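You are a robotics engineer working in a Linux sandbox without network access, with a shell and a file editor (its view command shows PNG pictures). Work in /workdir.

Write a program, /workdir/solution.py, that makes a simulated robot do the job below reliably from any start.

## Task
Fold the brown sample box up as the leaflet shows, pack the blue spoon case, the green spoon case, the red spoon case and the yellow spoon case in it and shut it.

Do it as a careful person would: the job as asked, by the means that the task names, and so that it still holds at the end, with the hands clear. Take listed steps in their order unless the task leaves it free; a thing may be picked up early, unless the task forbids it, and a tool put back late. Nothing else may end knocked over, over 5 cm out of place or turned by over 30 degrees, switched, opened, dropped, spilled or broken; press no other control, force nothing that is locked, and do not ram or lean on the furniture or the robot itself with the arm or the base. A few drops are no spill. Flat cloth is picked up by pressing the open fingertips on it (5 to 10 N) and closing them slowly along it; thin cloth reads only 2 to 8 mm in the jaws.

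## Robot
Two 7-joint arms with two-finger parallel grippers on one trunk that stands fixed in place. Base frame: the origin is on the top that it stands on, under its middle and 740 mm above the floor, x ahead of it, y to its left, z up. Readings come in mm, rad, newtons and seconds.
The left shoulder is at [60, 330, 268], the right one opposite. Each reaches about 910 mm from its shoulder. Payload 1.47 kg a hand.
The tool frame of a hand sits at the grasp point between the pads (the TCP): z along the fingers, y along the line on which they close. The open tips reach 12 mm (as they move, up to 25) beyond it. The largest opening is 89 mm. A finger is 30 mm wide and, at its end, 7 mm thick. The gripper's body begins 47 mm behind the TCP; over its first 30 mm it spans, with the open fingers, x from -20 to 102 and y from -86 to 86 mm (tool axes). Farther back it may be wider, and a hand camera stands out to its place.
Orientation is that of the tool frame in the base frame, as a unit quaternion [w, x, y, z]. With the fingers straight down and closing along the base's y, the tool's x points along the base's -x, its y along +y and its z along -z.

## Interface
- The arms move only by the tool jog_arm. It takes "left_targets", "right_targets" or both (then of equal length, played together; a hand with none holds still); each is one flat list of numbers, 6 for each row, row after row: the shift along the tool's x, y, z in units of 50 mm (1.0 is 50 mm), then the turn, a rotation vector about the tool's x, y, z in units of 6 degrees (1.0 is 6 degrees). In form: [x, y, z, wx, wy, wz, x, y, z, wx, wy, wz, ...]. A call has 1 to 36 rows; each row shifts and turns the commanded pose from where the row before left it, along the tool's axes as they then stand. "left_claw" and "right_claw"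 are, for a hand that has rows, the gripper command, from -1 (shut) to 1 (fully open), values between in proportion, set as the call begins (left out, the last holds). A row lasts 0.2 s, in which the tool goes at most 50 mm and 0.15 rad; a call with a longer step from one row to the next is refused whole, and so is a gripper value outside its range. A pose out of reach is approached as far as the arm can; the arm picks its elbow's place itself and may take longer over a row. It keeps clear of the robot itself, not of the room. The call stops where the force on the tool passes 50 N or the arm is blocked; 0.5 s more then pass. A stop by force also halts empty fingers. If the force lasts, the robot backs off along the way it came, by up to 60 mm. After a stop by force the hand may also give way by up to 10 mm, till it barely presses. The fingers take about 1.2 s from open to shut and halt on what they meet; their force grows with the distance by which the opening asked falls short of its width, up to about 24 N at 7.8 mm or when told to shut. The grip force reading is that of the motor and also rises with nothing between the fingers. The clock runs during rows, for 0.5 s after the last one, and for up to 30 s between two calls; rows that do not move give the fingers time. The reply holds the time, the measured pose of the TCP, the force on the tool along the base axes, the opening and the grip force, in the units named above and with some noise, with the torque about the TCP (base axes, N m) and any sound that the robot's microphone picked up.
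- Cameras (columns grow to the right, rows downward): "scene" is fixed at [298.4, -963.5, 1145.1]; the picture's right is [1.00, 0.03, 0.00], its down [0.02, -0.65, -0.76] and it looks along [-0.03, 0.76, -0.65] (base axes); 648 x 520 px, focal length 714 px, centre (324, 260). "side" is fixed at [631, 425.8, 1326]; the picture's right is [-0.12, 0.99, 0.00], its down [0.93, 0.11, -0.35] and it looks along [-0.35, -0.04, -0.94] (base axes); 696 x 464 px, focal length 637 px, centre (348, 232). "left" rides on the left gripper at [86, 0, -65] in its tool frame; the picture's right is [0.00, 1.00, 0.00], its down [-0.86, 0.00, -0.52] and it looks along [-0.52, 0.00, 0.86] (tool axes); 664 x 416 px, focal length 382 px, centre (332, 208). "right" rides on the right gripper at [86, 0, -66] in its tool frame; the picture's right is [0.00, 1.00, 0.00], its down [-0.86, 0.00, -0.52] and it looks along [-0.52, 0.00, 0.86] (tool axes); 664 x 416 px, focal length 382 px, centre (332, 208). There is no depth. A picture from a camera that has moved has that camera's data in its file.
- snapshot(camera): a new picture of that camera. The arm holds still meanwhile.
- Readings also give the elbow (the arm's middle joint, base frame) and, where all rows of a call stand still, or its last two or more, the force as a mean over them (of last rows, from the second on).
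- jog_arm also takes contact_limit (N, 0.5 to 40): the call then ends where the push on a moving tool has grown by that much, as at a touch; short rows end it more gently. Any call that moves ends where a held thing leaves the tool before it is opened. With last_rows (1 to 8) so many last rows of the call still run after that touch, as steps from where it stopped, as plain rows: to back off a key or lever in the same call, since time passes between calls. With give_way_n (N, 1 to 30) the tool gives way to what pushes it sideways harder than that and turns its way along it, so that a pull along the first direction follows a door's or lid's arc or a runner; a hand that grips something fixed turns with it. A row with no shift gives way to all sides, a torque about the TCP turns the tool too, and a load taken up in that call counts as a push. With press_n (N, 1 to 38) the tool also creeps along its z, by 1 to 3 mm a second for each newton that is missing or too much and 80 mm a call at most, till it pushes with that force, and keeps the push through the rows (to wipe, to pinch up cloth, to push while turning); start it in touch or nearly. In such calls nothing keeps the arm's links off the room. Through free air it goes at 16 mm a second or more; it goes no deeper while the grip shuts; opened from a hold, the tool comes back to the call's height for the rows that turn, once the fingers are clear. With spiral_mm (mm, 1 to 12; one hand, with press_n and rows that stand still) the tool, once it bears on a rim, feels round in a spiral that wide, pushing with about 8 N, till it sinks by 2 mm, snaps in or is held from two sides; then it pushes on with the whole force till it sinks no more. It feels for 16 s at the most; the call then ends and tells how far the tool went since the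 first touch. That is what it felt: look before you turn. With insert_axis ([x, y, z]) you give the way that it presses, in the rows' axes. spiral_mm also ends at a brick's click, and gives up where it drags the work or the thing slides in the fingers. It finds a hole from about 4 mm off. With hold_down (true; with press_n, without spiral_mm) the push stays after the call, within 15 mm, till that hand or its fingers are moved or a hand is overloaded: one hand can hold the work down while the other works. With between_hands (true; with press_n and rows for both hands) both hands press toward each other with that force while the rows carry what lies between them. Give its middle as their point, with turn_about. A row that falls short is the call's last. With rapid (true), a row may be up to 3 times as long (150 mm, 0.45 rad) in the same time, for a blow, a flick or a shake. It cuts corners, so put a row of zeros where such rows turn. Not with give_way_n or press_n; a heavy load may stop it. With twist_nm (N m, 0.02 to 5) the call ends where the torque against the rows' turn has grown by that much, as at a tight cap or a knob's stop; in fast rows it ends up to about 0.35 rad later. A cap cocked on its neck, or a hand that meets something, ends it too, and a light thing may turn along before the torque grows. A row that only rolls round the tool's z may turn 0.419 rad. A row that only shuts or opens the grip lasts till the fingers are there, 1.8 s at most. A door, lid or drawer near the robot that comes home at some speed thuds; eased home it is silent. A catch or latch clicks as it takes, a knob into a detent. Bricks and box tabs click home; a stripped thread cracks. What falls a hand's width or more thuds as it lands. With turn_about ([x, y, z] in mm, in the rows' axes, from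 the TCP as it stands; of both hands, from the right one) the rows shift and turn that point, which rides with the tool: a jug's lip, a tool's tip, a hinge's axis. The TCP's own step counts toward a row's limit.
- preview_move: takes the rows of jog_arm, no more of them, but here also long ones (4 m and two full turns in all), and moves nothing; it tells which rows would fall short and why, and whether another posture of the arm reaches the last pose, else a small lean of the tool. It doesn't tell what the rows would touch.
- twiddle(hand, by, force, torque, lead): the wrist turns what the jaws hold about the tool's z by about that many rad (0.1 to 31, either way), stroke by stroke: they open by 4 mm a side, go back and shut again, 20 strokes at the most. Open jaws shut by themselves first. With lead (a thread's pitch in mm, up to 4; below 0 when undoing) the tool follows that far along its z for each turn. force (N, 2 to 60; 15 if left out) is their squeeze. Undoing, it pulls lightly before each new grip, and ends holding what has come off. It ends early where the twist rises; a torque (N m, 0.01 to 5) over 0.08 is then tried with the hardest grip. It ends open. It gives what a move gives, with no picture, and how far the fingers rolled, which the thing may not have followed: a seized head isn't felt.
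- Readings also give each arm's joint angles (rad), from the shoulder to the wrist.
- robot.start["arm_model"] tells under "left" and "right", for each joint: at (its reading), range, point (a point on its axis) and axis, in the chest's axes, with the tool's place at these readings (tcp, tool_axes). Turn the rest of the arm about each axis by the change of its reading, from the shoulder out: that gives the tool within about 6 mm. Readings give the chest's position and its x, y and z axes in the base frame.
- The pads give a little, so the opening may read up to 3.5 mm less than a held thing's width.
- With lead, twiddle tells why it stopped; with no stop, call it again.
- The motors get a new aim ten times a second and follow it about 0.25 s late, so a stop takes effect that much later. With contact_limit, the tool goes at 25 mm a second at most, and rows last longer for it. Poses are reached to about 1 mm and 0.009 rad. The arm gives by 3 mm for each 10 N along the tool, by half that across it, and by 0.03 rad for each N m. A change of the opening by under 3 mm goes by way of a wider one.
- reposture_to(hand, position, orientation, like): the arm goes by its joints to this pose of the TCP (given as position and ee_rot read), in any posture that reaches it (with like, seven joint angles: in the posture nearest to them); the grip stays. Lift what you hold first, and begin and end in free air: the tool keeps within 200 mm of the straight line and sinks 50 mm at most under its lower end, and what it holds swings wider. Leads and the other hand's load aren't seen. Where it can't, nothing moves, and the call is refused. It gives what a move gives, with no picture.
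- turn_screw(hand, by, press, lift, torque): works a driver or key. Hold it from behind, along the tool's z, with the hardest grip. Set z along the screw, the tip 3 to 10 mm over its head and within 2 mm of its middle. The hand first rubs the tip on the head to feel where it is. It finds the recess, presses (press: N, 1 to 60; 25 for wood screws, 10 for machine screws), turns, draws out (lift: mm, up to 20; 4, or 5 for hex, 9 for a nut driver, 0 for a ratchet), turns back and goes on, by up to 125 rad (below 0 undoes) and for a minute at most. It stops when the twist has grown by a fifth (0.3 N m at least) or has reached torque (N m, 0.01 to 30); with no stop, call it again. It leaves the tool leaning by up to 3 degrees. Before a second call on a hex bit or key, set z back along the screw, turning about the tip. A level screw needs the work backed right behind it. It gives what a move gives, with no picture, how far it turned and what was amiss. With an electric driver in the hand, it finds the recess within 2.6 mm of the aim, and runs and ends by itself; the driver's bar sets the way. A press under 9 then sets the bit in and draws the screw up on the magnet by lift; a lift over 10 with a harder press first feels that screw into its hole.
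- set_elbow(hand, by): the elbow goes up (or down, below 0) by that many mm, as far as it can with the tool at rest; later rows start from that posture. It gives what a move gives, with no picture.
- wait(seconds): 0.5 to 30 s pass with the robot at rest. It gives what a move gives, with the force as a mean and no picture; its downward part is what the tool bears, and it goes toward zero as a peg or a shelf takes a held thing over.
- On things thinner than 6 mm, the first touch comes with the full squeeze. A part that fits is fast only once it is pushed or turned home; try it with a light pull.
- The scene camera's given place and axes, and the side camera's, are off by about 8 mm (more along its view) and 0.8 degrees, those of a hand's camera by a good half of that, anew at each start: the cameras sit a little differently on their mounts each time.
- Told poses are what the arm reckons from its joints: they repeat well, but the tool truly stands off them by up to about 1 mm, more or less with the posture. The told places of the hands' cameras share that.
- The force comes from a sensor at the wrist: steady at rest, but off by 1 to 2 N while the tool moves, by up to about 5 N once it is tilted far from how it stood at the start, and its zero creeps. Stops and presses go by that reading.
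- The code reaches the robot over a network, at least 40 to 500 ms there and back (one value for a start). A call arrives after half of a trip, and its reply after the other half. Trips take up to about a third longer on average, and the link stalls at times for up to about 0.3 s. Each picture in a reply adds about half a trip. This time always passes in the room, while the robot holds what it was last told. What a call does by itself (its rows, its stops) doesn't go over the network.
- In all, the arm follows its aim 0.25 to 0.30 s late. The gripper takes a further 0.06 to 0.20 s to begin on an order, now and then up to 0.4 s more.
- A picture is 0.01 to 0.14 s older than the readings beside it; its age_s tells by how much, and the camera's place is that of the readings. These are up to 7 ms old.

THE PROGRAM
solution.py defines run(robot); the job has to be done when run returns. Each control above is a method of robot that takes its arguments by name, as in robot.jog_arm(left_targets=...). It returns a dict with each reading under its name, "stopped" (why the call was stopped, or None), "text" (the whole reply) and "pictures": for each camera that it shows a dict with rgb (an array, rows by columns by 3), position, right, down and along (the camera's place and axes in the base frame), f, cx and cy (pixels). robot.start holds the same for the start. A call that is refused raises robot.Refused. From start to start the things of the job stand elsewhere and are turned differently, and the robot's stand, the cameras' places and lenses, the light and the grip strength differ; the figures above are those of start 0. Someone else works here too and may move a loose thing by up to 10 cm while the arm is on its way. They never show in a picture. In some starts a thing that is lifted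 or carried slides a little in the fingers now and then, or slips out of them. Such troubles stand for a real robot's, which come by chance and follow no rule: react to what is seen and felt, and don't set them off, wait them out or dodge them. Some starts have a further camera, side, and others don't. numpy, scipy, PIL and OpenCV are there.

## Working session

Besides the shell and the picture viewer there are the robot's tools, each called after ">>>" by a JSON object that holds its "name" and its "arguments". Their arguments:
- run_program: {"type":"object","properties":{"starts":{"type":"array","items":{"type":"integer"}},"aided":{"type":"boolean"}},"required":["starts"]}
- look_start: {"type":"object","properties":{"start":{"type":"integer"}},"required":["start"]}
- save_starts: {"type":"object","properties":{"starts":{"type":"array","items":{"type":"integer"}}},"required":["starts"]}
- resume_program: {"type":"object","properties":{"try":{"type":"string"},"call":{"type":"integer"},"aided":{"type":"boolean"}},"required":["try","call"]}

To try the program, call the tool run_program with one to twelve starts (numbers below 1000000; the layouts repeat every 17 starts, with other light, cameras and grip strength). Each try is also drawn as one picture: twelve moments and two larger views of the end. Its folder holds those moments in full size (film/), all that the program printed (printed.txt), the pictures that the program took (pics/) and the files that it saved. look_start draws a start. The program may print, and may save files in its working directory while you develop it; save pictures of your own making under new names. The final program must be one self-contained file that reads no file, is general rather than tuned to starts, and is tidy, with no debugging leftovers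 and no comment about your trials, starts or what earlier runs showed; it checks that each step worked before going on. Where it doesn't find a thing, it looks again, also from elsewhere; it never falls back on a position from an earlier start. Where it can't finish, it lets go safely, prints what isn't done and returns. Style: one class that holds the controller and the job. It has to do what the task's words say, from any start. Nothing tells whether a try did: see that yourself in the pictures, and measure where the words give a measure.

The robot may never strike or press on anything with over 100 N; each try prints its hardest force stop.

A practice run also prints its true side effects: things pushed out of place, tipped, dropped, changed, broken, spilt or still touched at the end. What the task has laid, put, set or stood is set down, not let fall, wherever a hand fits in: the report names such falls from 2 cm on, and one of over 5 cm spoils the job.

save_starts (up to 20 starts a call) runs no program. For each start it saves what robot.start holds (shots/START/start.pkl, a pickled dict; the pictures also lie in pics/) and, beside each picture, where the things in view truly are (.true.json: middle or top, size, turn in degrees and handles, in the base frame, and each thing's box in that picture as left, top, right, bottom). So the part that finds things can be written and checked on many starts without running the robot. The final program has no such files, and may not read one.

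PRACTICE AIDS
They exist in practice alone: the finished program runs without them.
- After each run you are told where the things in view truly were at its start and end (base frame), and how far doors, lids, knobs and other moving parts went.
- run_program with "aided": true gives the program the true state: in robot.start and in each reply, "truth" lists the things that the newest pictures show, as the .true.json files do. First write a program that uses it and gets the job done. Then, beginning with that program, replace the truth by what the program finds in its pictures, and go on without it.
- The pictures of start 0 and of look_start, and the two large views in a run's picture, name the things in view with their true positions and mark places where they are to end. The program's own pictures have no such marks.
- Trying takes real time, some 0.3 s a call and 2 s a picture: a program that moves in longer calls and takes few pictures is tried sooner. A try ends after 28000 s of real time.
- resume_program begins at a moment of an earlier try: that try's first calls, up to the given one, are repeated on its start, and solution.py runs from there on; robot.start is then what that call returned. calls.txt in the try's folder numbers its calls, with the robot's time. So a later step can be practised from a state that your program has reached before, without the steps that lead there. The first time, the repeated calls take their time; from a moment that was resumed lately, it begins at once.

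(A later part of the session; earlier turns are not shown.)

```bash
cd /workdir; cat src/d_vision.py
```

```text
    # ------------------------------------------------------------------ pictures

    def snap(self, hand):
        """A picture of a hand's camera, with what the robot hides in it marked."""
        picture = self.robot.snapshot(camera=hand)['pictures'][hand]
        shot = SimpleNamespace(
            hand=hand, rgb=np.asarray(picture['rgb']), eye=np.array(picture['position'], float), f=picture['f'],
            axes=np.column_stack([picture['right'], picture['down'], picture['along']]),
            centre=np.array([picture['cx'], picture['cy']]) - .5, warmth=None,
            balls={name: self.balls_now(name)[0] for name in HANDS})
        red, green, blue = cv2.split(cv2.blur(np.float32(shot.rgb), (3, 3)))
        dark = (np.maximum(red, blue) < 62) & (red - blue < .3 * (red + 10))
        dark = cv2.morphologyEx(np.uint8(dark), cv2.MORPH_OPEN, np.ones((7, 7)))
        rays = unit(self.rays(shot, grid(*map(range, dark.shape[::-1]))[::2, ::2])).astype(np.float32)
        column = [(shoulder * (1, 1, 0) + UP * z, FOOT_RADIUS + 4)
                  for shoulder in self.shoulder.values() for z in range(0, 300, 35)]
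        pole = [(U * x + UP * z, r) for x, z, r in ((0, 0, 52), (0, 40, 56), (45, 85, 50), (-35, 85, 50))]
        held = [(self.pose(hand)[0] + 20 * self.pose(hand)[1][:, 2], 42)] * bool(self.load[hand])
        hidden = np.zeros(rays.shape[:2], bool)
        for middle, radius in [*zip(shot.balls[OTHER[hand]], RADII + 8), *column, *pole, *held]:
            off = middle - shot.eye
            hidden |= rays @ off.astype(np.float32) > np.sqrt(max(dot(off, off) - radius ** 2, 0))
        hidden = cv2.resize(hidden.T.astype(np.uint8), dark.shape[::-1], interpolation=cv2.INTER_NEAREST)
        shot.hidden = (cv2.dilate(dark, np.ones((7, 7))) | hidden) > 0
        return shot

    def camera(self, shot, mounts=None):
        """Where a picture was taken from and the camera's axes, with the error of its mount taken out."""
        mount = (self.mounts if mounts is None else mounts)[HANDS.index(shot.hand)]
        return shot.eye + shot.axes @ mount[:3], shot.axes @ Rotation.from_rotvec(mount[3:], degrees=True).as_matrix()

    def rays(self, shot, pixels, mounts=None):
        flat = (pixels - shot.centre) / shot.f
        return np.concatenate([flat, np.ones_like(flat[..., :1])], -1) @ self.camera(shot, mounts)[1].T

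    def pixels(self, shot, points):
        eye, turn = self.camera(shot)
        local = (points - eye) @ turn
        return shot.centre + shot.f * local[..., :2] / np.maximum(local[..., 2:], 1e-3)

    def sample(self, shot, image, points):
        """An image's values where rows of points are seen; NaN outside it."""
        pixels = np.clip(self.pixels(shot, points), -9, 9999).astype(np.float32)
        return cv2.remap(image, pixels, None, cv2.INTER_LINEAR, borderValue=np.nan)

    @staticmethod
    def cast(eye, rays, height=0.0):
        """Where rays from an eye meet a level plane."""
        return eye + rays * (eye[2] - height) / np.maximum(-rays[..., 2:], .08 * norm(rays)[..., None])

    def balanced(self, shot):
        return cv2.GaussianBlur(shot.rgb.astype(np.float32) + 4, (0, 0), .7) / self.tints[shot.hand]

    def warmth(self, shot):
        """How much browner than grey each pixel is: about 0.5 on card, 0 on the table, NaN where hidden."""
        if shot.warmth is None:
            red, green, blue = np.moveaxis(self.balanced(shot), -1, 0)
            warmth = np.log(red / blue)
            share = (green - blue) / np.maximum(red - blue, 1)
            other = cv2.blur(((warmth > .3) & ((share < .25) | (warmth > 1.25))).astype(np.float32), (5, 5)) > .5
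            shot.warmth = np.where(shot.hidden | other, np.nan, np.clip(warmth, -.05, .8)).astype(np.float32)
        return shot.warmth

    def balance(self, shots):
        """Take each camera's colour cast from the grey that fills most of its pictures."""
        for hand in {shot.hand for shot in shots}:
            colours = np.concatenate([shot.rgb[::6, ::6].reshape(-1, 3) for shot in shots if shot.hand == hand]) + 4.0
            ratios = np.log(colours / colours[:, 1:2])[colours[:, 1] > 80]
            grey = np.zeros(3)
            for reach in (.25, .12, .08):
                grey = np.median(ratios[abs(ratios - grey).max(1) < reach], axis=0)
            self.tints[hand] = np.exp(grey).astype(np.float32)

    # ------------------------------------------------------------------ finding the box

    def shadow(self, eye, place, folds):
        """The corners of each panel as cast on the table from an eye."""
        return [self.cast(eye, spread(place, corners) - eye)[:, :2] for corners in panels(folds).values()]

    @staticmethod
    def raster(polygons, corner, size, cell):
        mask = np.zeros(size, np.uint8)
        for polygon in polygons:
            hull = cv2.convexHull(np.int32(np.round((polygon - corner)[:, ::-1] / cell * 16)))
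            cv2.fillConvexPoly(mask, hull, 1, shift=4)
        return mask

    def plan_view(self, shot, corner, size, cell):
        """A picture laid on the table: 1 for card, -1 for anything else, 0 where hidden or too far."""
        ground = grid(np.arange(size[0]) * cell + corner[0], np.arange(size[1]) * cell + corner[1], [0])[:, :, 0]
        card = np.nan_to_num(np.clip((self.sample(shot, self.warmth(shot), ground) - .2) / .08, -1, 1))
        return card * (norm(ground - shot.eye) < 2.3 * shot.eye[2])

    def search(self, shots):
        """Put the box where its outline from above covers the most card."""
        cell, size = 5.0, (260, 400)
        card = sum(self.plan_view(shot, MAP_CORNER, size, cell) for shot in shots)
        card = np.clip(card, -1, 1).astype(np.float32)
        best = 0.0
        for angle in range(0, 360, 4):
            outline = [spread((0, 0, angle), corners)[:, :2] for corners in panels(self.folds).values()]
            mask = self.raster(outline, -60 * cell, (121, 121), cell)
            score = cv2.filter2D(card, -1, mask.astype(np.float32), borderType=cv2.BORDER_CONSTANT) / mask.sum()
            if score.max() > best:
                best = score.max()
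                self.place = np.r_[MAP_CORNER[:2] + cell * np.array(np.unravel_index(score.argmax(), size)), angle]
        return best

    def scan(self, shots, states):
        """Take whichever of these sets of crease angles explains the pictures best."""
        corner, size, cell = self.place[:2] - 360, (360, 360), 2.0
        cards = [(self.camera(shot)[0], self.plan_view(shot, corner, size, cell)) for shot in shots]
        scores = [sum((card * self.raster(self.shadow(eye, self.place, {**self.folds, **state}), corner, size, cell)).sum()
                      for eye, card in cards) for state in states]
        self.folds.update(states[int(np.argmax(np.array(scores) - .5 * np.arange(len(states))))])

    def contour(self, shot, reach):
        """Points of the box's silhouette, as shares of pairs of corners, and the card's edge seen near each."""
        eye = self.camera(shot)[0]
        polygons = self.shadow(eye, self.place, self.folds)
        corners, pairs, first = np.concatenate(polygons), [], 0
        for polygon in polygons:
            hull = cv2.convexHull(np.float32(polygon), returnPoints=False)[:, 0] + first
            first += len(polygon)
            for a, b in zip(hull, np.roll(hull, -1)):
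                count = min(int(norm(corners[b] - corners[a]) / 6), 40)
                pairs += [(a, b, (k + .5) / count) for k in range(count)]
        a, b, share = (np.array(column) for column in zip(*pairs))
        points = corners[a] + (corners[b] - corners[a]) * share[:, None]
        normals = unit(corners[b] - corners[a])[:, ::-1] * (1, -1)
        mask = self.raster(polygons, self.place[:2] - 500, (1000, 1000), 1.0)
        outer = ~np.any([mask[tuple(np.clip(np.round(points + normals * d - self.place[:2] + 500), 0, 999).astype(int).T)]
                         for d in (2, 5)], axis=0)
        offsets = np.arange(-reach - 3, reach + 3.1, .5)
        lines = points[:, None] + normals[:, None] * offsets[:, None]
        lines = np.concatenate([lines, 0 * lines[..., :1]], -1)
        windows = np.lib.stride_tricks.sliding_window_view(self.sample(shot, self.warmth(shot), lines), 13, axis=1)
        inside, outside = windows[..., :6].mean(2), windows[..., 7:].mean(2)
        drop = np.where((inside > .16) & (outside < np.clip(inside / 2, .1, .3)), inside - outside, 0)
        found = np.argmax(drop * np.exp(-(offsets[6:-6] / reach) ** 2 * (.7 if reach > 6 else .1)), axis=1)
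        rows = np.arange(len(points))
        shown = outer & (norm(points - eye[:2]) < 1.9 * eye[2]) & np.isfinite(drop + inside + outside)[:, len(offsets) // 2 - 6]
        good = shown & (drop[rows, found] > .12) & np.isfinite(inside + outside)[rows, np.minimum(found + 2, drop.shape[1] - 1)]
        return SimpleNamespace(a=a[good], b=b[good], share=share[good, None], normals=normals[good], shown=shown.sum(),
                               pixels=self.pixels(shot, lines[rows, found + 6])[good],
                               close=(abs(offsets[found + 6])[good] < 2.6).sum())

    def fit(self, shots, creases=(), reaches=(12, 6, 4), calibrate=False, slack=20.0, doubt=0.0):
        """Fit the box's place, some creases and, if asked, the cameras' mounts; gives the share of outline that fits."""
        spreads = np.r_[slack, slack, .4 * slack, np.full(len(creases), 8.0), np.tile([3, 3, 7, .35, .35, .35], 2 * calibrate)]
        prior = np.r_[self.place, [self.folds.get(name, 0.0) for name in creases], np.zeros(12 * calibrate)]
        values = np.r_[prior[:3 + len(creases)], self.mounts.ravel()[:12 * calibrate]]

        def unpack(x):
            return (x[:3], {**self.folds, **dict(zip(creases, x[3:]))}, x[-12:].reshape(2, 6) if calibrate else self.mounts)

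        def misses(x):
            place, folds, mounts = unpack(x)
            corners, parts = spread(place, np.concatenate(list(panels(folds).values()))), []
            for shot, seen in zip(shots, contours):
                eye = self.camera(shot, mounts)[0]
                model = self.cast(eye, corners[seen.a] * (1 - seen.share) + corners[seen.b] * seen.share - eye)
                miss = model - self.cast(eye, self.rays(shot, seen.pixels, mounts))
                parts.append(dot(miss[:, :2], seen.normals) * np.minimum(1, 350 / norm(model - eye)))
            miss = np.concatenate(parts) / scale
            return np.r_[np.sign(miss) * np.sqrt(np.log1p(miss ** 2)), 2 * (x - prior) / spreads]

        for reach in reaches:
            contours, scale = [self.contour(shot, reach) for shot in shots], reach / 4
            values = least_squares(misses, values, x_scale=spreads, max_nfev=12).x
            self.place, self.folds, self.mounts = unpack(values)
        contours = [self.contour(shot, 4) for shot in shots]
        return (sum(seen.close for seen in contours) + doubt * 15) / (sum(seen.shown for seen in contours) + 15)

    # ------------------------------------------------------------------ finding the cases

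    def sight_case(self, shot, colour):
        """How well a picture shows a case, a dark outline round its colour and a pale spoon, and where."""
        def slopes(image):
            return np.dstack([cv2.Sobel(np.float32(image), cv2.CV_32F, *order) / 8 for order in ((1, 0), (0, 1))])

        def match(image, template):
            return cv2.filter2D(image, -1, np.float32(template), borderType=cv2.BORDER_CONSTANT)

        hue, saturation, value = np.moveaxis(cv2.cvtColor(self.balanced(shot) / 255, cv2.COLOR_RGB2HSV), -1, 0)
        low, high, vivid = HUES[colour]
        tinge = np.clip(1.5 * saturation / vivid - .5, 0, 1) * ((hue - low) % 360 < high - low) * (value > .09)
        labels, _ = ndimage.label(cv2.dilate(np.uint8(cv2.blur(tinge, (3, 3)) > .6), np.ones((9, 9))))
        eye, best, steps = self.camera(shot)[0], (0.0, None), np.arange(-80.0, 81)
        for label in np.argsort(-np.bincount(labels.ravel())[1:])[:4] + 1:
            points = self.cast(eye, self.rays(shot, np.argwhere(labels == label)[:, ::-1]), 13.0)
            middle, extent = (points.min(0) + points.max(0)) / 2, np.ptp(points, axis=0).max()
            if not 25 < extent < 170 or norm(middle - eye) > 1.7 * eye[2] or self.support(middle) < 0:
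                continue
            plane = middle + grid(steps, steps, [0])[:, :, 0]
            seen = np.nan_to_num(self.sample(shot, tinge, plane))
            edge = np.nan_to_num(slopes(-np.log(self.sample(shot, value * (1 - saturation) + .06, plane))))
            edge /= norm(edge)[..., None] + .04
            for angle in range(0, 180, 3):
                corners = spread((*middle[:2], angle), CASE_CORNERS)
                whole, spoon = (self.raster([self.cast(eye, points - eye, 13.0)[:, :2]], middle[:2] - 55, (111, 111), 1.0)
                                for points in (corners, middle + (corners - middle) * (.3, .2, 0) + 6 * UP))
                outline = slopes(cv2.GaussianBlur(np.float32(whole), (0, 0), .8))
                score = sum(match(edge[..., k], outline[..., k]) for k in (0, 1)) / norm(outline).sum()
                score *= np.clip(5 * match(seen, whole / whole.sum() - .5 * spoon / spoon.sum()), 0, 1)
                if score.max() > best[0]:
                    best = score.max(), np.r_[plane[np.unravel_index(score.argmax(), score.shape)][:2], angle]
        return best

    def spot_cases(self, shots, colours):
        """Note where these cases are; gives those that were seen."""
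        sights = {colour: max((self.sight_case(shot, colour) for shot in shots), key=lambda sight: sight[0])
                  for colour in colours}
        seen = {colour: place for colour, (score, place) in sights.items() if score > .42}
        self.cases.update(seen)
        return set(seen)

    # ------------------------------------------------------------------ mapping the room

    def depth(self, first, second):
        """Points on the edges that two pictures of one camera, a step apart, both show."""
        (eye, turn), (other_eye, other_turn) = self.camera(first), self.camera(second)
        across = unit(other_eye - eye)
        common = axes(turn[:, 2] - across * dot(turn[:, 2], across), across)
        size = first.hidden.shape[::-1] if abs(dot(across, turn[:, 0])) > .7 else first.hidden.shape
        lens, level_lens = (np.array([[first.f, 0, x], [0, first.f, y], [0, 0, 1]])
                            for x, y in (first.centre, np.divide(size, 2)))
        warps = [level_lens @ common.T @ own @ np.linalg.inv(lens) for own in (turn, other_turn)]
        greys = [cv2.warpPerspective(cv2.GaussianBlur(cv2.cvtColor(shot.rgb, cv2.COLOR_RGB2GRAY), (0, 0), .9), warp, size,
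                                     borderMode=cv2.BORDER_REPLICATE) for shot, warp in zip((first, second), warps)]
        matcher = cv2.StereoSGBM_create(0, 160, 7, P1=200, P2=800, disp12MaxDiff=1, preFilterCap=63,
                                        uniquenessRatio=25, speckleWindowSize=60, speckleRange=1)
        shifts = matcher.compute(*(np.pad(grey, ((0, 0), (160, 0)), 'edge') for grey in greys))[:, 160:] / 16
        slope_x, slope_y = (abs(cv2.Sobel(greys[0], cv2.CV_32F, *order)) / 8 for order in ((1, 0), (0, 1)))
        hidden, other_hidden = (cv2.warpPerspective(np.uint8(shot.hidden), warp, size, borderValue=1)
                                for shot, warp in zip((first, second), warps))
        rows, columns = np.nonzero((shifts > 20) & (slope_x > 2.2) & (slope_x > .6 * slope_y) & (hidden == 0))
        matched = np.int32(columns - shifts[rows, columns])
        keep = (matched > 6) & (other_hidden[rows, np.maximum(matched, 0)] == 0)
        rows, columns = rows[keep], columns[keep]
        rays = np.c_[columns, rows, np.ones(len(rows))] @ np.linalg.inv(level_lens).T @ common.T
        points = eye + rays * (first.f * norm(other_eye - eye) / shifts[rows, columns])[:, None]
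        return points[(points[:, 2] > -12) & (norm(points - eye) < 700)]

    def robot_parts(self):
        """Points that fill the pole between the arms, its foot and its bracket."""
        points = grid(np.arange(-80, 81, CELL), np.arange(-50, 51, CELL), np.arange(0, 450, CELL)).reshape(-1, 3)
        x, y, z = points.T
        return points[(np.hypot(x, y) < np.where(z < 70, 50, 25)) | ((abs(y) < 35) & (z > 60) & (z < 110))]

    def chart(self, points, inside):
        """Make the fields of distance from things and from where a wall might stand."""
        def distances(solids):
            cells = np.round((solids - MAP_CORNER) / CELL).astype(int)
            empty = np.ones(MAP_SHAPE, bool)
            empty[tuple(cells[np.all((cells >= 0) & (cells < MAP_SHAPE), axis=1)].T)] = False
            return ndimage.distance_transform_edt(empty, CELL)

        self.inside = np.concatenate([self.inside, inside])
        walls = ConvexHull(self.inside[:, :2]).equations
        ground = MAP_CORNER[:2] + CELL * grid(*map(range, MAP_SHAPE[:2]))
        within = -(ground @ walls[:, :2].T + walls[:, 2]).max(-1)
        self.things = points
        self.field = np.minimum(distances(np.concatenate([points, self.robot_parts()])), within[..., None])
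        self.ground = np.minimum(cKDTree(points[:, :2]).query(ground)[0], within)

    @staticmethod
    def discs(middles, radii):
        return (np.asarray(middles)[:, None] + heading(np.arange(0, 360, 15)) * np.reshape(radii, (-1, 1, 1))).reshape(-1, 3)

    def table_edges(self, points):
        """Long straight lines at the table's height with the robot and the box on one side, as half-planes."""
        stands = np.array([self.place, *self.shoulder.values(), *self.cases.values()])[:, :2]
        cells = np.unique(np.round(points[:, :2] / 6), axis=0) * 6
        lines = []
        for _ in range(8):
            normals = heading(np.arange(0, 180, .5))[:, :2]
            votes = np.array([np.histogram(cells @ normal, 800, (-1600, 1600))[0] for normal in normals])
            votes = ndimage.convolve1d(votes, [1, 2, 1], axis=1)
            turn, step = np.unravel_index(votes.argmax(), votes.shape)
            normal, offset = normals[turn], step * 4.0 - 1598
            on = abs(cells @ normal - offset) < 9
            along = np.unique(np.round(cells[on] @ (normal[::-1] * (1, -1)) / 20))
            cells = cells[~on]
            if len(along) < 8:
                break
            sides = np.sign(offset - stands @ normal)
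            if np.ptp(along) >= 13 and abs(sides.sum()) == len(sides):
                lines.append(np.r_[-normal, offset] * sides[0])
        return np.reshape(lines, (-1, 3))

    def map_room(self, triples):
        """Sort what the stereo pictures show into the robot, the box, the table's edges and other things."""
        clouds = []
        for middle, *others in triples:
            points = np.concatenate([self.depth(middle, other) for other in others])
            off = np.min([(norm(points[:, None] - balls) - RADII).min(1) for balls in middle.balls.values()], axis=0)
            clouds.append(points[off > 25])
        points = np.concatenate(clouds)
        points = points[self.off_robot(points) > 12]
        corner, size = self.place[:2] - 500, (500, 500)
        outline = [spread(self.place, corners)[:, :2] for corners in panels(self.folds).values()]
        on_box = cv2.dilate(self.raster(outline, corner, size, 2.0), np.ones((9, 9)))
        points = points[on_box[tuple(np.clip((points[:, :2] - corner) / 2, 0, 499).astype(int).T)] == 0]
        cells, index, counts = np.unique(np.round(points / 6), axis=0, return_inverse=True, return_counts=True)
        points = np.stack([np.bincount(index.ravel(), column) for column in points.T], -1) / counts[:, None]
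        crowd = np.array([counts[near].sum() for near in cKDTree(points).query_ball_point(points, 18)])
        extent = cKDTree(points).query_ball_point(points, 40, return_length=True)
        tall = (points[:, 2] > 9) & (crowd > 60) & (extent > 25)
        alone = cKDTree(np.r_[points[tall, :2], [[0, 0]]]).query(points[:, :2])[0] > 14
        self.table = self.table_edges(points[alone & (points[:, 2] < 9)])
        things = points[tall | ~alone & (crowd > 60) & (abs(points[:, 2] - 8) < 12)]
        things = things[(self.support(things) > 12) | (things[:, 2] > 20)]
        things[:, 2] = np.maximum(things[:, 2], 0)
        tree = cKDTree(things[:, :2])
        _, groups = connected_components(tree.sparse_distance_matrix(tree, 15))
        things = things[np.isin(groups, groups[self.off_robot(things) > 75])]
        unseen = things[things[:, 2] > 100, None] + UP * np.arange(20, 160, 20)[:, None]
        work = np.r_[spread(self.place, edges(self.folds)), np.reshape(list(self.cases.values()), (-1, 3))]
        self.chart(np.r_[things, unseen.reshape(-1, 3)], np.r_[things, self.discs(work, 150)])

    def support(self, points):
        """How far points lie inside the table's edges."""
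        return (points[..., :2] @ self.table[:, :2].T + self.table[:, 2]).min(-1, initial=999)

    # ------------------------------------------------------------------ looking round

    def lookouts(self, hand, targets):
        """Free poses to look down from, and which of the targets each shows."""
        spots = grid(np.arange(0, 520, 50), np.arange(-700, 701, 50), [LOOKOUT]).reshape(-1, 3)
        turns = np.array([axes(-UP, heading(angle)) for angle in range(0, 360, 30)])
        points, turns = np.repeat(spots, len(turns), 0), np.tile(turns, (len(spots), 1, 1))
        free = np.min([self.room(hand, points + turns @ step, turns) for step in (0 * U, *STEREO_STEPS)], axis=0) > 10
        points, turns = points[free], turns[free]
        eyes = points + turns @ CAMERA_PLACE
        sight = targets - eyes[:, None]
        local = sight @ (turns @ CAMERA_AXES)
        right, down = np.moveaxis(local[..., :2] / np.maximum(local[..., 2:], 1), -1, 0)
        shown = (abs(right) < .72) & (down > -.42) & (down < np.where(abs(right) < .25, .08, .4))
        for foot in (*self.shoulder.values(), 0 * U):
            flat, off = sight[..., :2], foot[:2] - eyes[:, None, :2]
            nearest = flat * np.clip(dot(off, flat) / np.maximum(dot(flat, flat), 1), 0, 1)[..., None]
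            shown &= norm(nearest - off) > FOOT_RADIUS
        return list(zip(points, turns)), shown

    def views(self, targets, hands=HANDS, again=.1):
        """Go to one lookout after the other, each the best for what is least seen yet; yields the hand."""
        options = [(hand, pose, shown) for hand in hands for pose, shown in zip(*self.lookouts(hand, targets))]
        weights = np.ones((len(options), len(targets)))
        shown = np.array([option[2] for option in options]).reshape(weights.shape)
        sides = np.array([option[1][1][:, 0] for option in options])
        for _ in range(min(len(options), 16)):
            far = np.array([norm(pose[0] - self.aim[hand][0]) for hand, pose, _ in options])
            best = int(np.argmax((weights * shown).sum(1) * (1 - far / 4000)))
            hand, pose, seen = options[best]
            gain = (weights[best] * seen).mean()
            alike = (1 + sides @ sides[best]) / 2
            weights[:, seen] *= (again + (1 - again) * again * (1 - alike))[:, None]
            try:
                self.travel({hand: pose})
            except Trouble:
                self.aim = {name: self.pose(name) for name in HANDS}
                weights[best] = 0
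                continue
            yield hand, gain

    def stereo(self, hand):
        """Three pictures of a hand's camera: from where it is and from a step along each of its picture's axes."""
        start, shots = self.aim[hand], [self.snap(hand)]
        for step in STEREO_STEPS:
            self.jog({hand: [moved(start, start[1] @ step)]}, rest=1)
            shots.append(self.snap(hand))
        return shots
```

```bash
cd /workdir; cat src/e_plan.py
```

```text
    # ------------------------------------------------------------------ the ways to do each step

    def steps(self):
        """What is still to do, in its order: a name, a function for its stances and one that does it."""
        creases = [(self.crease_stances, self.crease)]
        steps = [*itertools.product(['left side', 'right side'], creases),
                 *itertools.product([name for name in PANELS if 'ear' in name], [(self.ear_stances, self.tuck_ear)]),
                 ('front wall', (self.front_stances, self.roll_front)),
                 *itertools.product(['left wing', 'right wing', 'flap'], creases),
                 *itertools.product(HUES, [(self.case_stances, self.pack)]),
                 ('back wall', (self.back_stances, self.raise_back)),
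                 ('lid', (self.lid_stances, self.shut_lid))]
        return [(name, *functions) for name, functions in steps if name not in self.done]

    def crease_stances(self, name):
        _, crease, out, corners = PANELS[name]
        along, length = np.cross(UP, out), ((corners - np.array(crease)) @ out[:2]).max()
        ways = []
        for shift in (0,) if 'wing' in name else (0, -32, 32):
            origin = np.r_[crease, 0] + along * shift
            for camera, other in itertools.product((along, -along), repeat=2):
                at = upright(origin, out, camera)
                hold = holding(origin - out * (114 if name == 'flap' else 140), -out, other)
                ways.append(stance([at(length + 14, 0), at(-28, 8)], [hold], at=at, out=out, length=length))
        return ways

    def ear_stances(self, name):
        _, crease, out, _ = PANELS[name]
        side = V * np.sign(crease[1])
        sweep = []
        for angle in np.linspace(-50, 165, 18):
            face = out * sin(angle) + side * cos(angle)
            sweep.append(out * 63.5 + side * 91.5 + UP * 16 + 36 * (out * cos(angle) - side * sin(angle))
                         + face * (1.5 + 15 * abs(face[0]) + 12 * abs(face[1])))
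        return [stance([tip_pose(point, -UP, camera) for point in sweep[::5] + sweep[-1:]],
                       [holding(U * shift - side * 50, -side, other)], path=[tip_pose(p, -UP, camera) for p in sweep])
                for shift in (0, -25, 25) for camera, other in itertools.product((U, -U), repeat=2)]

    def front_stances(self, name):
        ways = []
        for side in (V, -V):
            edge, at = upright(113.5 * U + 15 * side, U, side), upright(30 * side, U, side)
            ways.append(stance([edge(66, 0), at(167, 110), at(56, 8)], [holding(-25 * U - 48 * side, -U, -side)],
                               gaps=(40, 0), edge=edge, at=at))
        return ways

    def grasps(self, colour):
        """For each hand, the most upright ways to take a case by its width: the case's place and the pose in its frame."""
        found, least = [], {}
        for lean, tilt, turn, hand in itertools.product((0, 15, -15, 28, -28, 40, -40), (0, 8, -8), (0, 180), HANDS):
            case, tips = self.cases[colour] + UP * turn, (-8 * sin(lean), 0, GRASP_HEIGHT + 15 * abs(sin(lean)))
            held, taken = (tip_pose(tips, leaning(U, lean) + V * sin(a), U, CASE_WIDTH) for a in (0, tilt))
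            pose, slant = placed(case, taken), abs(lean) + abs(tilt)
            room = self.room(hand, *stack([pose, self.approach(pose), above(pose, HOVER)]), GRASP_GAP, LINK_BALLS)
            if room.min() > 0 and slant <= least.setdefault(hand, slant):
                found.append((hand, case, taken, held))
        return found

    @staticmethod
    def approach(grasp):
        return above(moved(grasp, -90 * grasp[1][:, 2]), HOVER)

    def case_stances(self, name):
        ways = []
        for hand, case, taken, held in self.grasps(name):
            for slot, turn in itertools.product(set(range(len(SLOTS))) - set(self.slots.values()), (90, -90)):
                pose = placed(SLOTS[slot] + UP * turn, moved(held, -UP))
                if pose[1][1, 2] * SLOTS[slot][1] > -5:
                    ways.append(stance([pose], gaps=(44, 0), hands=[hand], case=case, taken=taken, slot=slot))
        return ways

    def back_stances(self, name):
        ways = []
        for camera, other in itertools.product((V, -V), repeat=2):
            pinch = [tip_pose(LID_PIVOT + 169.5 * rising(angle) + 14 * rising(87 + .8 * angle),
                              leaning(U, .8 * angle - 3), camera) for angle in range(0, 46, 5)]
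            push = [pushing(LID_PIVOT + (169 - angle / 12) * rising(angle), 30 - max(0, angle - 50) / 2, camera, 25)
                    for angle in [12, *range(20, 96, 5)]]
            ways.append(stance([pinch[0], pinch[-1], moved(push[0], -32 * U), push[8], push[-1]],
                               [tip_pose(PINCH, -UP, other)], gaps=(24, 24), pinch=pinch, push=push))
        return ways

    def lid_stances(self, name):
        def stop(u, z):
            pose = tip_pose((u, 0, z), leaning(U, 22), U, 80)
            return moved(pose, 15 * pose[1][:, 0])

        ways = []
        for camera in (V, -V):
            def press(lid, u=3.5, camera=camera):
                pose = tip_pose((u, 0, 48.5 + ((u + 66.5) * cos(lid) + 1.5) / sin(lid)), leaning(-U, 30), camera, 84)
                return moved(pose, -42 * rising(150))

            push = []
            for angle in np.linspace(16, 68, 14):
                share = np.clip((2 * angle - 60) / 50, 0, 1)
                low = pushing(lid_end(angle, angle), 30, camera, 27, 84)
                high = pushing(lid_end(angle, angle) - 36.5 * rising(2 * angle) + 1.5 * rising(2 * angle - 90), 30, camera, 0, 84)
                push.append(moved(low, share * (high[0] - low[0])))
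            ways.append(stance([moved(push[0], -20 * U), push[7], press(90)], [stop(81, 33.5), stop(53, 68)],
                               gaps=(84, 80), push=push, press=press, stop=stop))
        return ways

    # ------------------------------------------------------------------ where a step can be done

    def arm_at(self, hand, poses, gap, places):
        """For each place of the box: the least margin of an arm that comes down and passes these poses, and its balls."""
        poses = [above(poses[0], HOVER), *poses]
        points, turns = stack(poses)
        points = spread(places, points)
        turns = (yaw(places[:, 2])[:, None] @ turns).reshape(-1, 3, 3)
        links, joints, margin = self.posture(hand, points.reshape(-1, 3), turns, np.tile(np.arange(len(poses)) > 1, len(places)))
        balls = self.balls(hand, links, gap)
        margin = np.minimum(margin, self.clearance(balls)).reshape(points.shape[:2])
        margin = np.where(points[..., 2] < 32, np.minimum(margin, self.support(points) - 10), margin).min(1)
        joints = joints.reshape(*points.shape[:2], 7)
        margin[np.any((abs(joints - joints[:, :1])[..., 6] > 3) & (joints[..., 5] > .3), axis=1)] = -99
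        return margin, balls.reshape(*points.shape[:2], *balls.shape[1:])

    def leeway(self, name, ways, places, enough=25):
        """The margin of each way and hand for a step at each place of the box, till one has enough; and those options."""
        options = [(way, hand) for way in ways for hand in way.hands]
        margins = np.full((len(options) + 1, len(places)), -99.0)
        limit = np.minimum(self.support(places) - 60, 40)
        if family(name):
            points = spread(places, edges(self.folds, family(name)))
            limit = np.min([limit, self.off_robot(points).min(1), self.off_things(points).min(1) - 2], axis=0)
        for row, (way, hand) in zip(margins, options):
            left = np.flatnonzero((limit > 0) & (margins.max(0) < enough))
            if len(left):
                margin, mine = self.arm_at(hand, way.work, way.gaps[0], places[left])
                keep = margin > 0
                left, margin, mine = left[keep], np.minimum(margin, limit[left])[keep], mine[keep]
            if len(left) and way.hold:
                held, theirs = self.arm_at(OTHER[hand], way.hold, way.gaps[1], places[left])
                margin = np.minimum(margin, held)
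                for k in np.flatnonzero(margin > 0):
                    apart = self.apart(mine[k], theirs[k], hands=False)
                    margin[k] = min(margin[k], apart[:2, 0].min(), apart[:, 1:].min())
            if len(left):
                row[left] = margin
        return margins, options

    def is_barred(self, places):
        """Which places are near one where the step in hand has failed."""
        offs = places[:, None] - np.reshape(self.barred, (-1, 3))
        return np.any(np.hypot(norm(offs[..., :2]), 2 * wrap(offs[..., 2])) < 55, axis=1)

    def off_robot(self, points):
        """How far points, and what lies under them, stay from the arms' feet and from the pole."""
        pole = norm(points[..., :2] - np.clip(points[..., :1], -25, 35) * (points[..., 2:] > 52) * (1, 0)) - 50
        return np.minimum(self.off_feet(points * (1, 1, 0)), pole)

    def off_things(self, points):
        cells = np.moveaxis((points - MAP_CORNER)[..., :2] / CELL, -1, 0)
        return ndimage.map_coordinates(self.ground, cells, order=1, mode='nearest')

    # ------------------------------------------------------------------ moving the box

    def handles(self):
        """Poses in which a hand can move the box: a pinch of a standing wall or, while there is none, a press."""
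        if 'front wall' in self.done:
            return [tip_pose(PINCH, -UP, camera) for camera in (V, -V)]
        poses = []
        for name in [name for name in CREASED if name in self.done][:2]:
            _, crease, out, _ = PANELS[name]
            wall = out * cos(self.folds[name]) + UP * sin(self.folds[name])
            poses += [tip_pose(np.r_[crease, CARD / 2] + 18 * wall, -wall, np.cross(way, out)) for way in (UP, -UP)]
        return poses or [tip_pose((u, 0, CARD), -UP, camera) for u in (0, -175) for camera in (U, -U, V, -V)]

    def way_out(self, places, shape, failed):
        """The costs and the predecessors of ways from the box's place; layer 0 is for a box that is let go."""
        here = np.argmin(norm(places - self.place))
        outline = np.r_[edges(self.folds, spacing=30), [0 * U, -175 * U]]
        points = spread(places, outline)
        gaps = np.array([self.off_things(points).min(1) - 12, self.support(points).min(1) / 2 + 50,
                         self.off_robot(points[:, outline[:, 2] > 15]).min(1, initial=99) - 8])
        allowed = np.all(gaps > np.minimum(gaps[:, [here]] - 3, 0), axis=0)
        toll = 1 + np.maximum(20 - gaps, 0).sum(0) / 6 + np.maximum(-self.off_robot(points).min(1), 0) / 25
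        grips = list(itertools.product(HANDS, self.handles()))
        layers = np.zeros((len(grips) + 1, len(places)), bool)
        layers[0] = allowed
        for layer, (hand, pose) in zip(layers[1:], grips):
            layer[allowed] = self.arm_at(hand, [pose], 24, places[allowed])[0] > 2
        layers[failed, here] = False
        nodes = np.arange(layers.size).reshape(layers.shape)
        links = [(nodes[0][layer], own[layer], np.full(layer.sum(), 200.0)) for layer, own in zip(layers[1:], nodes[1:])]
        cells = np.arange(len(places)).reshape(shape)
        for step in [step for step in itertools.product((-1, 0, 1), repeat=3) if step > (0, 0, 0)]:
            onward = np.roll(cells, step, (0, 1, 2)).ravel()
            length = norm((places[onward] - places)[:, :2])
            layer, start = np.nonzero(layers[1:] & layers[1:, onward] & (length < 50) & (shape[2] > abs(step[2])))
            cost = np.hypot(length[start], 30 * step[2]) * np.maximum(toll[start], toll[onward[start]])
            links.append((nodes[layer + 1, start], nodes[layer + 1, onward[start]], cost))
        first, second, cost = map(np.concatenate, zip(*links))
        graph = sparse.csr_matrix((cost, (first, second)), (layers.size, layers.size))
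        costs, before = dijkstra(graph, directed=False, indices=here, return_predecessors=True)
        return costs[:len(places)] + 60 * toll, before, grips

    def opening(self, steps):
        """The steps with the first crease in front to which the flat blank can be brought."""
        for name in sorted(CREASED, key=lambda name: self.tries[name] // 3):
            order = sorted(steps, key=lambda step: step[0] != name)
            with suppress(Trouble):
                if self.leeway(name, order[0][1](name), self.place[None])[0].max() > 0 or self.plan_move(order):
                    return order
        raise Trouble('there is no place for the flat box where a crease can be reached')

    def plan_move(self, steps, failed=()):
        """A way to where most of the next steps can be done: its first grip and leg, and whether that leg is all."""
        x, y, angle = self.place
        turns = np.arange(0, 360 if self.done else 1, 10)  # a press cannot turn the flat blank
        places = grid(np.arange(x % 25 - 50, 600, 25), np.arange(y % 25 - 675, 675, 25), angle + turns)
        shape, places = places.shape[:3], places.reshape(-1, 3)
        costs, before, grips = self.way_out(places, shape, list(failed))
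        goals = np.flatnonzero(np.isfinite(costs) & (before[:len(places)] >= 0) & ~self.is_barred(places))
        least = np.full(len(places), 25.0)
        for number, (name, stances, _) in enumerate(steps):
            margin = self.leeway(name, stances(name), places[goals])[0].max(0)
            needed = 8 if number or not (margin > 1).any() else min(8, margin.max() - 1)
            if not (margin > needed).any():
                if not number:
                    raise Trouble('there is no place for the box where the %s can be reached' % name)
                break
            least[goals] = np.minimum(least[goals], margin)
            goals = goals[margin > needed]
        way = [goals[np.argmin(costs[goals] - 40 * least[goals])]]
        while before[way[0]] >= 0:
            way.insert(0, before[way[0]])
        layer = way[1] // len(places)
        leg = places[[node % len(places) for node in itertools.takewhile(lambda n: n // len(places) == layer, way[1:])]]
        leg[:, 2] = np.unwrap(leg[:, 2], period=360)
        leg[1:-1] = (leg[:-2] + 2 * leg[1:-1] + leg[2:]) / 4
        return layer, *grips[layer - 1], leg, len(leg) == len(way) - 2
```

```bash
cd /workdir; cat src/f_ops.py
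```

```text
    def move_box(self, steps):
        """Slide the box, leg by leg, to a place that suits the next steps."""
        failed = []
        for _ in range(10):
            layer, hand, pose, leg, last = self.plan_move(steps, failed)
            self.grip(dict.fromkeys(HANDS, 0))
            try:
                self.travel({hand: placed(self.place, above(pose, HOVER))}, [placed(place, pose) for place in leg[::-2]])
            except NoWay:
                failed.append(layer)
                continue
            self.confirm([hand])
            self.slide(hand, pose, leg)
            last, failed = last and norm(self.place - leg[-1]) < 1, []
            self.let_go()
            self.locate([hand])
            if last:
                break

    def slide(self, hand, pose, leg):
        """Take hold of the box and lead it through these places, as far as the elbow keeps its posture."""
        if self.done:
            self.pinch(hand, pose, 6 if 'front wall' in self.done else 1.5)
            self.nudge(hand, UP)
        else:
            self.press(hand, pose, 11)
        for first in range(1, len(leg), 3):
            pose = moved(pose, UP * (self.aim[hand][0] - pose[0]))
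            self.jog({hand: [placed(place, pose) for place in leg[first:first + 3]]}, step=14)
            self.place = leg[first:first + 3][-1]
            if norm(self.force(hand)[:2]) > 12:
                raise Trouble('the box is stuck')
            if not self.done:
                self.bear(hand, 11)
            elif self.gap(hand) < 1:
                raise Trouble('the box has slipped out of the fingers')
            if norm(self.posture(hand, *stack([self.aim[hand]]))[0][3][0] - self.last[hand + '_elbow']) > 130:
                break

    # ------------------------------------------------------------------ touching the box

    def begin(self, way, hand):
        """Bring both hands over their first poses and make sure of the box's place."""
        self.grip(dict.fromkeys(HANDS, 0))
        self.travel({name: placed(self.place, above(poses[0], HOVER))
                     for name, poses in ((hand, way.work), (OTHER[hand], way.hold))})
        self.confirm(HANDS)

    def descend(self, hand, pose):
        """Come straight down to a pose, and stop at any touch on the way."""
        self.go(hand, [above(pose, self.aim[hand][0][2])])
        self.tare(hand)
        self.go(hand, [pose], step=5, limit=7)

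    def bear(self, hand, newtons):
        """Bring the downward push of a hand to about this force."""
        for _ in range(9):
            missing = newtons - self.force(hand)[2]
            if -8 < missing < 3:
                return
            self.nudge(hand, -UP * np.clip(missing / 4, -3, 4), step=1)
        raise Trouble('the %s hand finds nothing to press on' % hand)

    def press(self, hand, pose, newtons):
        self.descend(hand, moved(pose, 7 * UP))
        self.go(hand, [moved(pose, UP)], step=1)
        self.bear(hand, newtons)

    def pinch(self, hand, pose, thickness):
        """Take hold of standing card that is at least this thick."""
        self.grip({hand: 24})
        self.descend(hand, pose)
        self.grip({hand: 0})
        if not thickness < self.gap(hand) < thickness + 8:
            raise Trouble('the %s hand has not got the card' % hand)

    def let_go(self, hands=HANDS):
        """Open a pinch, ease off a press and rise."""
        low = [hand for hand in hands if self.aim[hand][0][2] < HOVER - 1]
        self.grip({hand: 24 for hand in hands if 1 < self.gap(hand) < 18})
        if low:
            self.jog({hand: [moved(self.aim[hand], -10 * self.aim[hand][1][:, 2])] for hand in low}, step=5)
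            self.rise(low)

    def catch_edge(self, hand, at, out, length, angle, newtons):
        """Set the fingertips on the table beside a low panel and push them against its edge."""
        self.descend(hand, at(length + 12, 4))
        self.go(hand, [at(length + 12, -.6)], step=.8)
        for _ in range(3):
            if self.force(hand)[2] < 1:
                self.nudge(hand, -.6 * UP)
        self.nudge(hand, -(6.5 + length * (1 - cos(angle))) * out, step=1)
        for _ in range(7):
            missing = newtons - self.force(hand) @ out
            if missing > 1.5:
                self.nudge(hand, -out * min(3, missing / 3), step=.5)

    def leave_edge(self, hand, at, out, length):
        self.nudge(hand, 10 * (out + UP))
        self.go(hand, [at(length + 14, 45)])

    def prise(self, hand, at, out, length, resting):
        """Catch the edge of a low panel by friction and bend it half way up."""
        for newtons in (12, 14, 10):
            self.catch_edge(hand, at, out, length, resting, newtons)
            angles = [resting] + [angle for angle in (9, 20, 34, 50) if angle > resting + 4]
            for angle, goal in zip(angles, angles[1:]):
                start, edge = self.aim[hand], [out * cos(a) + UP * sin(a) for a in np.linspace(angle, goal, 6)]
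                push = self.force(hand) @ edge[0]
                if push < 1.5:
                    break
                inward = np.clip((newtons - push) / 4, -1.5, 1.5) * edge[0]
                self.jog({hand: [moved(start, yaw(self.place[2]) @ (length * (edge[k] - edge[0]) - inward * k / 5))
                                 for k in range(1, 6)]})
            else:
                return
            self.leave_edge(hand, at, out, length)
            resting = angle / 5
        raise Trouble('the edge slips off the fingers')

    def settle(self, name, least):
        """Rise, see how a crease stands, and note its step as done if it is bent far enough."""
        self.let_go()
        self.look(HANDS, outcomes(name))
        if self.folds[name] < least:
            raise Trouble('the %s stands at only %.0f degrees' % (name, self.folds[name]))
        self.done.add(name)

    # ------------------------------------------------------------------ the steps

    def crease(self, name, way, hand):
        """Lift a side, a wing or the flap and fold it right over, so that it springs back to upright."""
        at, length = way.at, way.length
        self.begin(way, hand)
        self.press(OTHER[hand], way.hold[0], 27)
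        self.confirm([hand], slack=3)
        if self.folds.get(name, 0) < 40:
            self.prise(hand, at, way.out, length, max(0, self.folds.get(name, 0)))
        else:
            self.go(hand, [at(length + 14, 45), at(length + 14, 20)])
        radius, last, rest = (33, 171, 1) if 'side' in name else (28, 168, SETTING)
        path = [at(length * cos(a) + 8, .6 * length + 1) for a in (60, 70, 80)]
        path += [at(radius * cos(a) + 1.5 * sin(a) + 6.5 * min(1, (180 - a) / 30), 1.5 + radius * sin(a) - 1.5 * cos(a))
                 for a in np.linspace(90, last, 10)]
        self.go(hand, path, step=6, rest=rest)
        self.nudge(hand, 60 * UP, step=15)
        self.settle(name, 65)

    def tuck_ear(self, name, way, hand):
        """Sweep an ear round into the box, so that it springs back to square."""
        self.begin(way, hand)
        self.press(OTHER[hand], way.hold[0], 20)
        self.confirm([hand], slack=3)
        self.descend(hand, way.path[0])
        self.go(hand, way.path[1:], rest=SETTING if 'back' in name else 1)
        self.go(hand, way.path[-2:-10:-2])
        self.settle(name, 55)

    def roll_front(self, name, way, hand):
        """Stand the front wall up, roll its top over the ears, pinch the inner wall home and press its tabs in."""
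        at, clicks = way.at, self.clicks
        self.begin(way, hand)
        self.press(OTHER[hand], way.hold[0], 25)
        self.confirm([hand], slack=3)
        if self.folds.get(name, 0) < 15:
            self.lift_front(hand, way)
        over = [at(90.5 + 33 * cos(a), 48.5 + 33 * sin(a)) for a in range(100, 161, 15)]
        if self.folds[name] < 70:
            self.go(hand, [at(167, 110), at(167, 58)], gap=40)
            self.go(hand, [at(127, 68), at(97, 78), *over], step=6)
        else:
            self.go(hand, [above(over[-1], HOVER), over[-1]], gap=40, step=20)
        for _ in range(3):
            self.go(hand, [at(58, 50), at(56, 37), at(54, 28)], step=3)
            # The inner wall's edge has to ride over the floor, so the last steps draw it up a little.
            for gap, u, height in ((34, 54, 20), (29, 56, 14), (29, 57, 5), (0, 61, 5), (0, 64, 8), (0, 66, 11), (0, 67, 14)):
                if self.gap(hand) > 12:
                    self.bear(OTHER[hand], 25)
                    self.go(hand, [at(u, height)], gap=gap, step=2, rest=2)
            thickness = self.gap(hand)
            self.grip({hand: 24 if thickness < 12 else 40})
            if thickness < 12:
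                break
        if not 6 < thickness < 12:
            raise Trouble('the front wall is %.0f mm thick' % thickness)
        self.folds.update(ROLLED)
        self.let_go([hand])
        self.grip({hand: 0})
        self.confirm([hand], slack=6)
        self.press(hand, at(63.5, 52), 30)
        self.settle(name, 80)
        if self.clicks == clicks and self.tries[name] < 2:
            self.done.remove(name)
            raise Trouble('the tabs did not click home')

    def lift_front(self, hand, way):
        """Prise the inner wall's edge up, take it and bend the front wall once, so that it stays off the table."""
        at = way.at
        self.prise(hand, way.edge, U, 52, 0)
        self.leave_edge(hand, way.edge, U, 52)
        self.go(hand, [at(149, 40)], gap=60, rest=4)
        self.descend(hand, at(149, 1.5))
        self.go(hand, [at(135, 2), at(116, 8)], step=5)
        self.go(hand, [at(116, 14)], gap=0, rest=5)
        if self.gap(hand) < 1.5:
            raise Trouble('the inner wall did not lift')
        self.go(hand, [at(68 + 48 * cos(a), 14 + 47 * sin(a)) for a in range(10, 91, 10)], step=5)
        self.go(hand, [at(72, 70)], gap=40, rest=3)
        self.go(hand, [at(85, 110)])
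        self.folds.update({'front wall': 25.0, 'wall top': 20.0, 'inner wall': 0.0})

    def pack(self, colour, way, hand):
        """Take a case and set it down in its place in the box."""
        self.grip({hand: GRASP_GAP, OTHER[hand]: 0})
        self.travel({hand: self.approach(placed(way.case, way.taken))})
        if not self.spot_cases([self.snap(hand)], [colour]):
            del self.cases[colour]
            raise Trouble('the %s case is not where it was' % colour)
        shift = self.cases[colour] - way.case
        shift[2] = wrap(shift[2], 180)
        if abs(shift).max() > 12:
            raise Trouble('the %s case has moved' % colour)
        grasp = placed(way.case + shift, way.taken)
        self.jog({hand: [self.approach(grasp), moved(grasp, -30 * grasp[1][:, 2])]}, step=20)
        self.jog({hand: [grasp]}, step=5, limit=7)
        self.grip({hand: 0})
        del self.cases[colour]
        if not 14 < self.gap(hand) < 41:
            self.grip({hand: GRASP_GAP})
            raise Trouble('the %s case is not in the fingers' % colour)
        self.load[hand] = 12.0
        try:
            self.rise([hand])
            self.travel({hand: placed(self.place, above(way.work[0], HOVER))})
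            self.confirm([hand])
            self.set_down(hand, placed(self.place, way.work[0]))
        except Trouble:
            if self.gap(hand) > 10:
                self.rise([hand])
                self.travel({hand: above(grasp, HOVER)})
                self.set_down(hand, grasp)
            raise
        finally:
            self.load[hand] = 0.0
        self.rise([hand])
        self.spot_cases([self.snap(hand)], [colour])
        self.slots[colour] = way.slot
        self.done.add(colour)

    def set_down(self, hand, pose):
        """Lower the held case till it stands, and open the fingers a little."""
        if self.gap(hand) < 10:
            raise Trouble('the case has slipped out')
        self.jog({hand: [above(pose, self.aim[hand][0][2])]})
        try:
            self.jog({hand: [moved(pose, -UP)]}, step=5, limit=6)
        except Trouble:
            if self.gap(hand) < 10 or self.aim[hand][0][2] > pose[0][2] + 12:
                raise
        self.grip({hand: self.gap(hand) + 8})

    def raise_back(self, name, way, hand):
        """Lift the lid by its flap, then push it up till the back wall stands, which creases both."""
        self.begin(way, hand)
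        self.pinch(OTHER[hand], way.hold[0], 6)
        self.confirm([hand], slack=3)
        if lid_end(self.folds.get(name, 0), self.folds.get('lid', 0))[2] < 25:
            self.pinch(hand, way.pinch[0], 1.5)
            self.go(hand, way.pinch[1:] + way.pinch[-2:3:-1], step=10)
            self.grip({hand: 30})
            self.jog({hand: [moved(self.aim[hand], -56 * self.aim[hand][1][:, 2])]})
            self.folds.update({'back wall': 7.0, 'lid': 8.0})
        self.go(hand, [above(way.work[2], 135)], gap=0)
        self.descend(hand, way.work[2])
        self.go(hand, way.push, step=10)
        self.go(hand, [moved(pose, -3 * U) for pose in way.push[-4:4:-2]])
        self.nudge(hand, -40 * U)
        self.settle(name, 18)

    def shut_lid(self, name, way, hand):
        """Push the lid over against a hand that stops the box, tuck the flap in with that hand and press the lid home."""
        other, press, stop = OTHER[hand], way.press, way.stop
        self.begin(way, hand)
        self.grip({hand: 84, other: 80})
        self.descend(other, way.hold[0])
        self.go(other, [stop(69, 33.5)], step=5)
        self.descend(hand, way.work[0])
        self.go(hand, way.push, step=10)
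        self.go(hand, [press(55, -15), press(62, -5), press(68)], step=5)
        self.go(other, [stop(78, 35), stop(78, 68)], step=10)
        self.go(other, [stop(53, 68)], step=3)
        self.go(hand, [press(76)], step=1.5, limit=12)
        self.go(other, [stop(80, 72), stop(90, 85)], step=8)
        for angle in (80, 84, 87, 89):
            self.go(hand, [press(angle)], step=1.5)
            if self.force(hand)[2] > 12:
                raise Trouble('the lid jams at %d degrees' % angle)
        self.bear(hand, 15)
        self.last = self.robot.wait(seconds=5)
        self.nudge(hand, 12 * UP - 2 * U, step=2)
        self.nudge(hand, 40 * UP - 20 * U, step=6)
        self.settle(name, 84)
```

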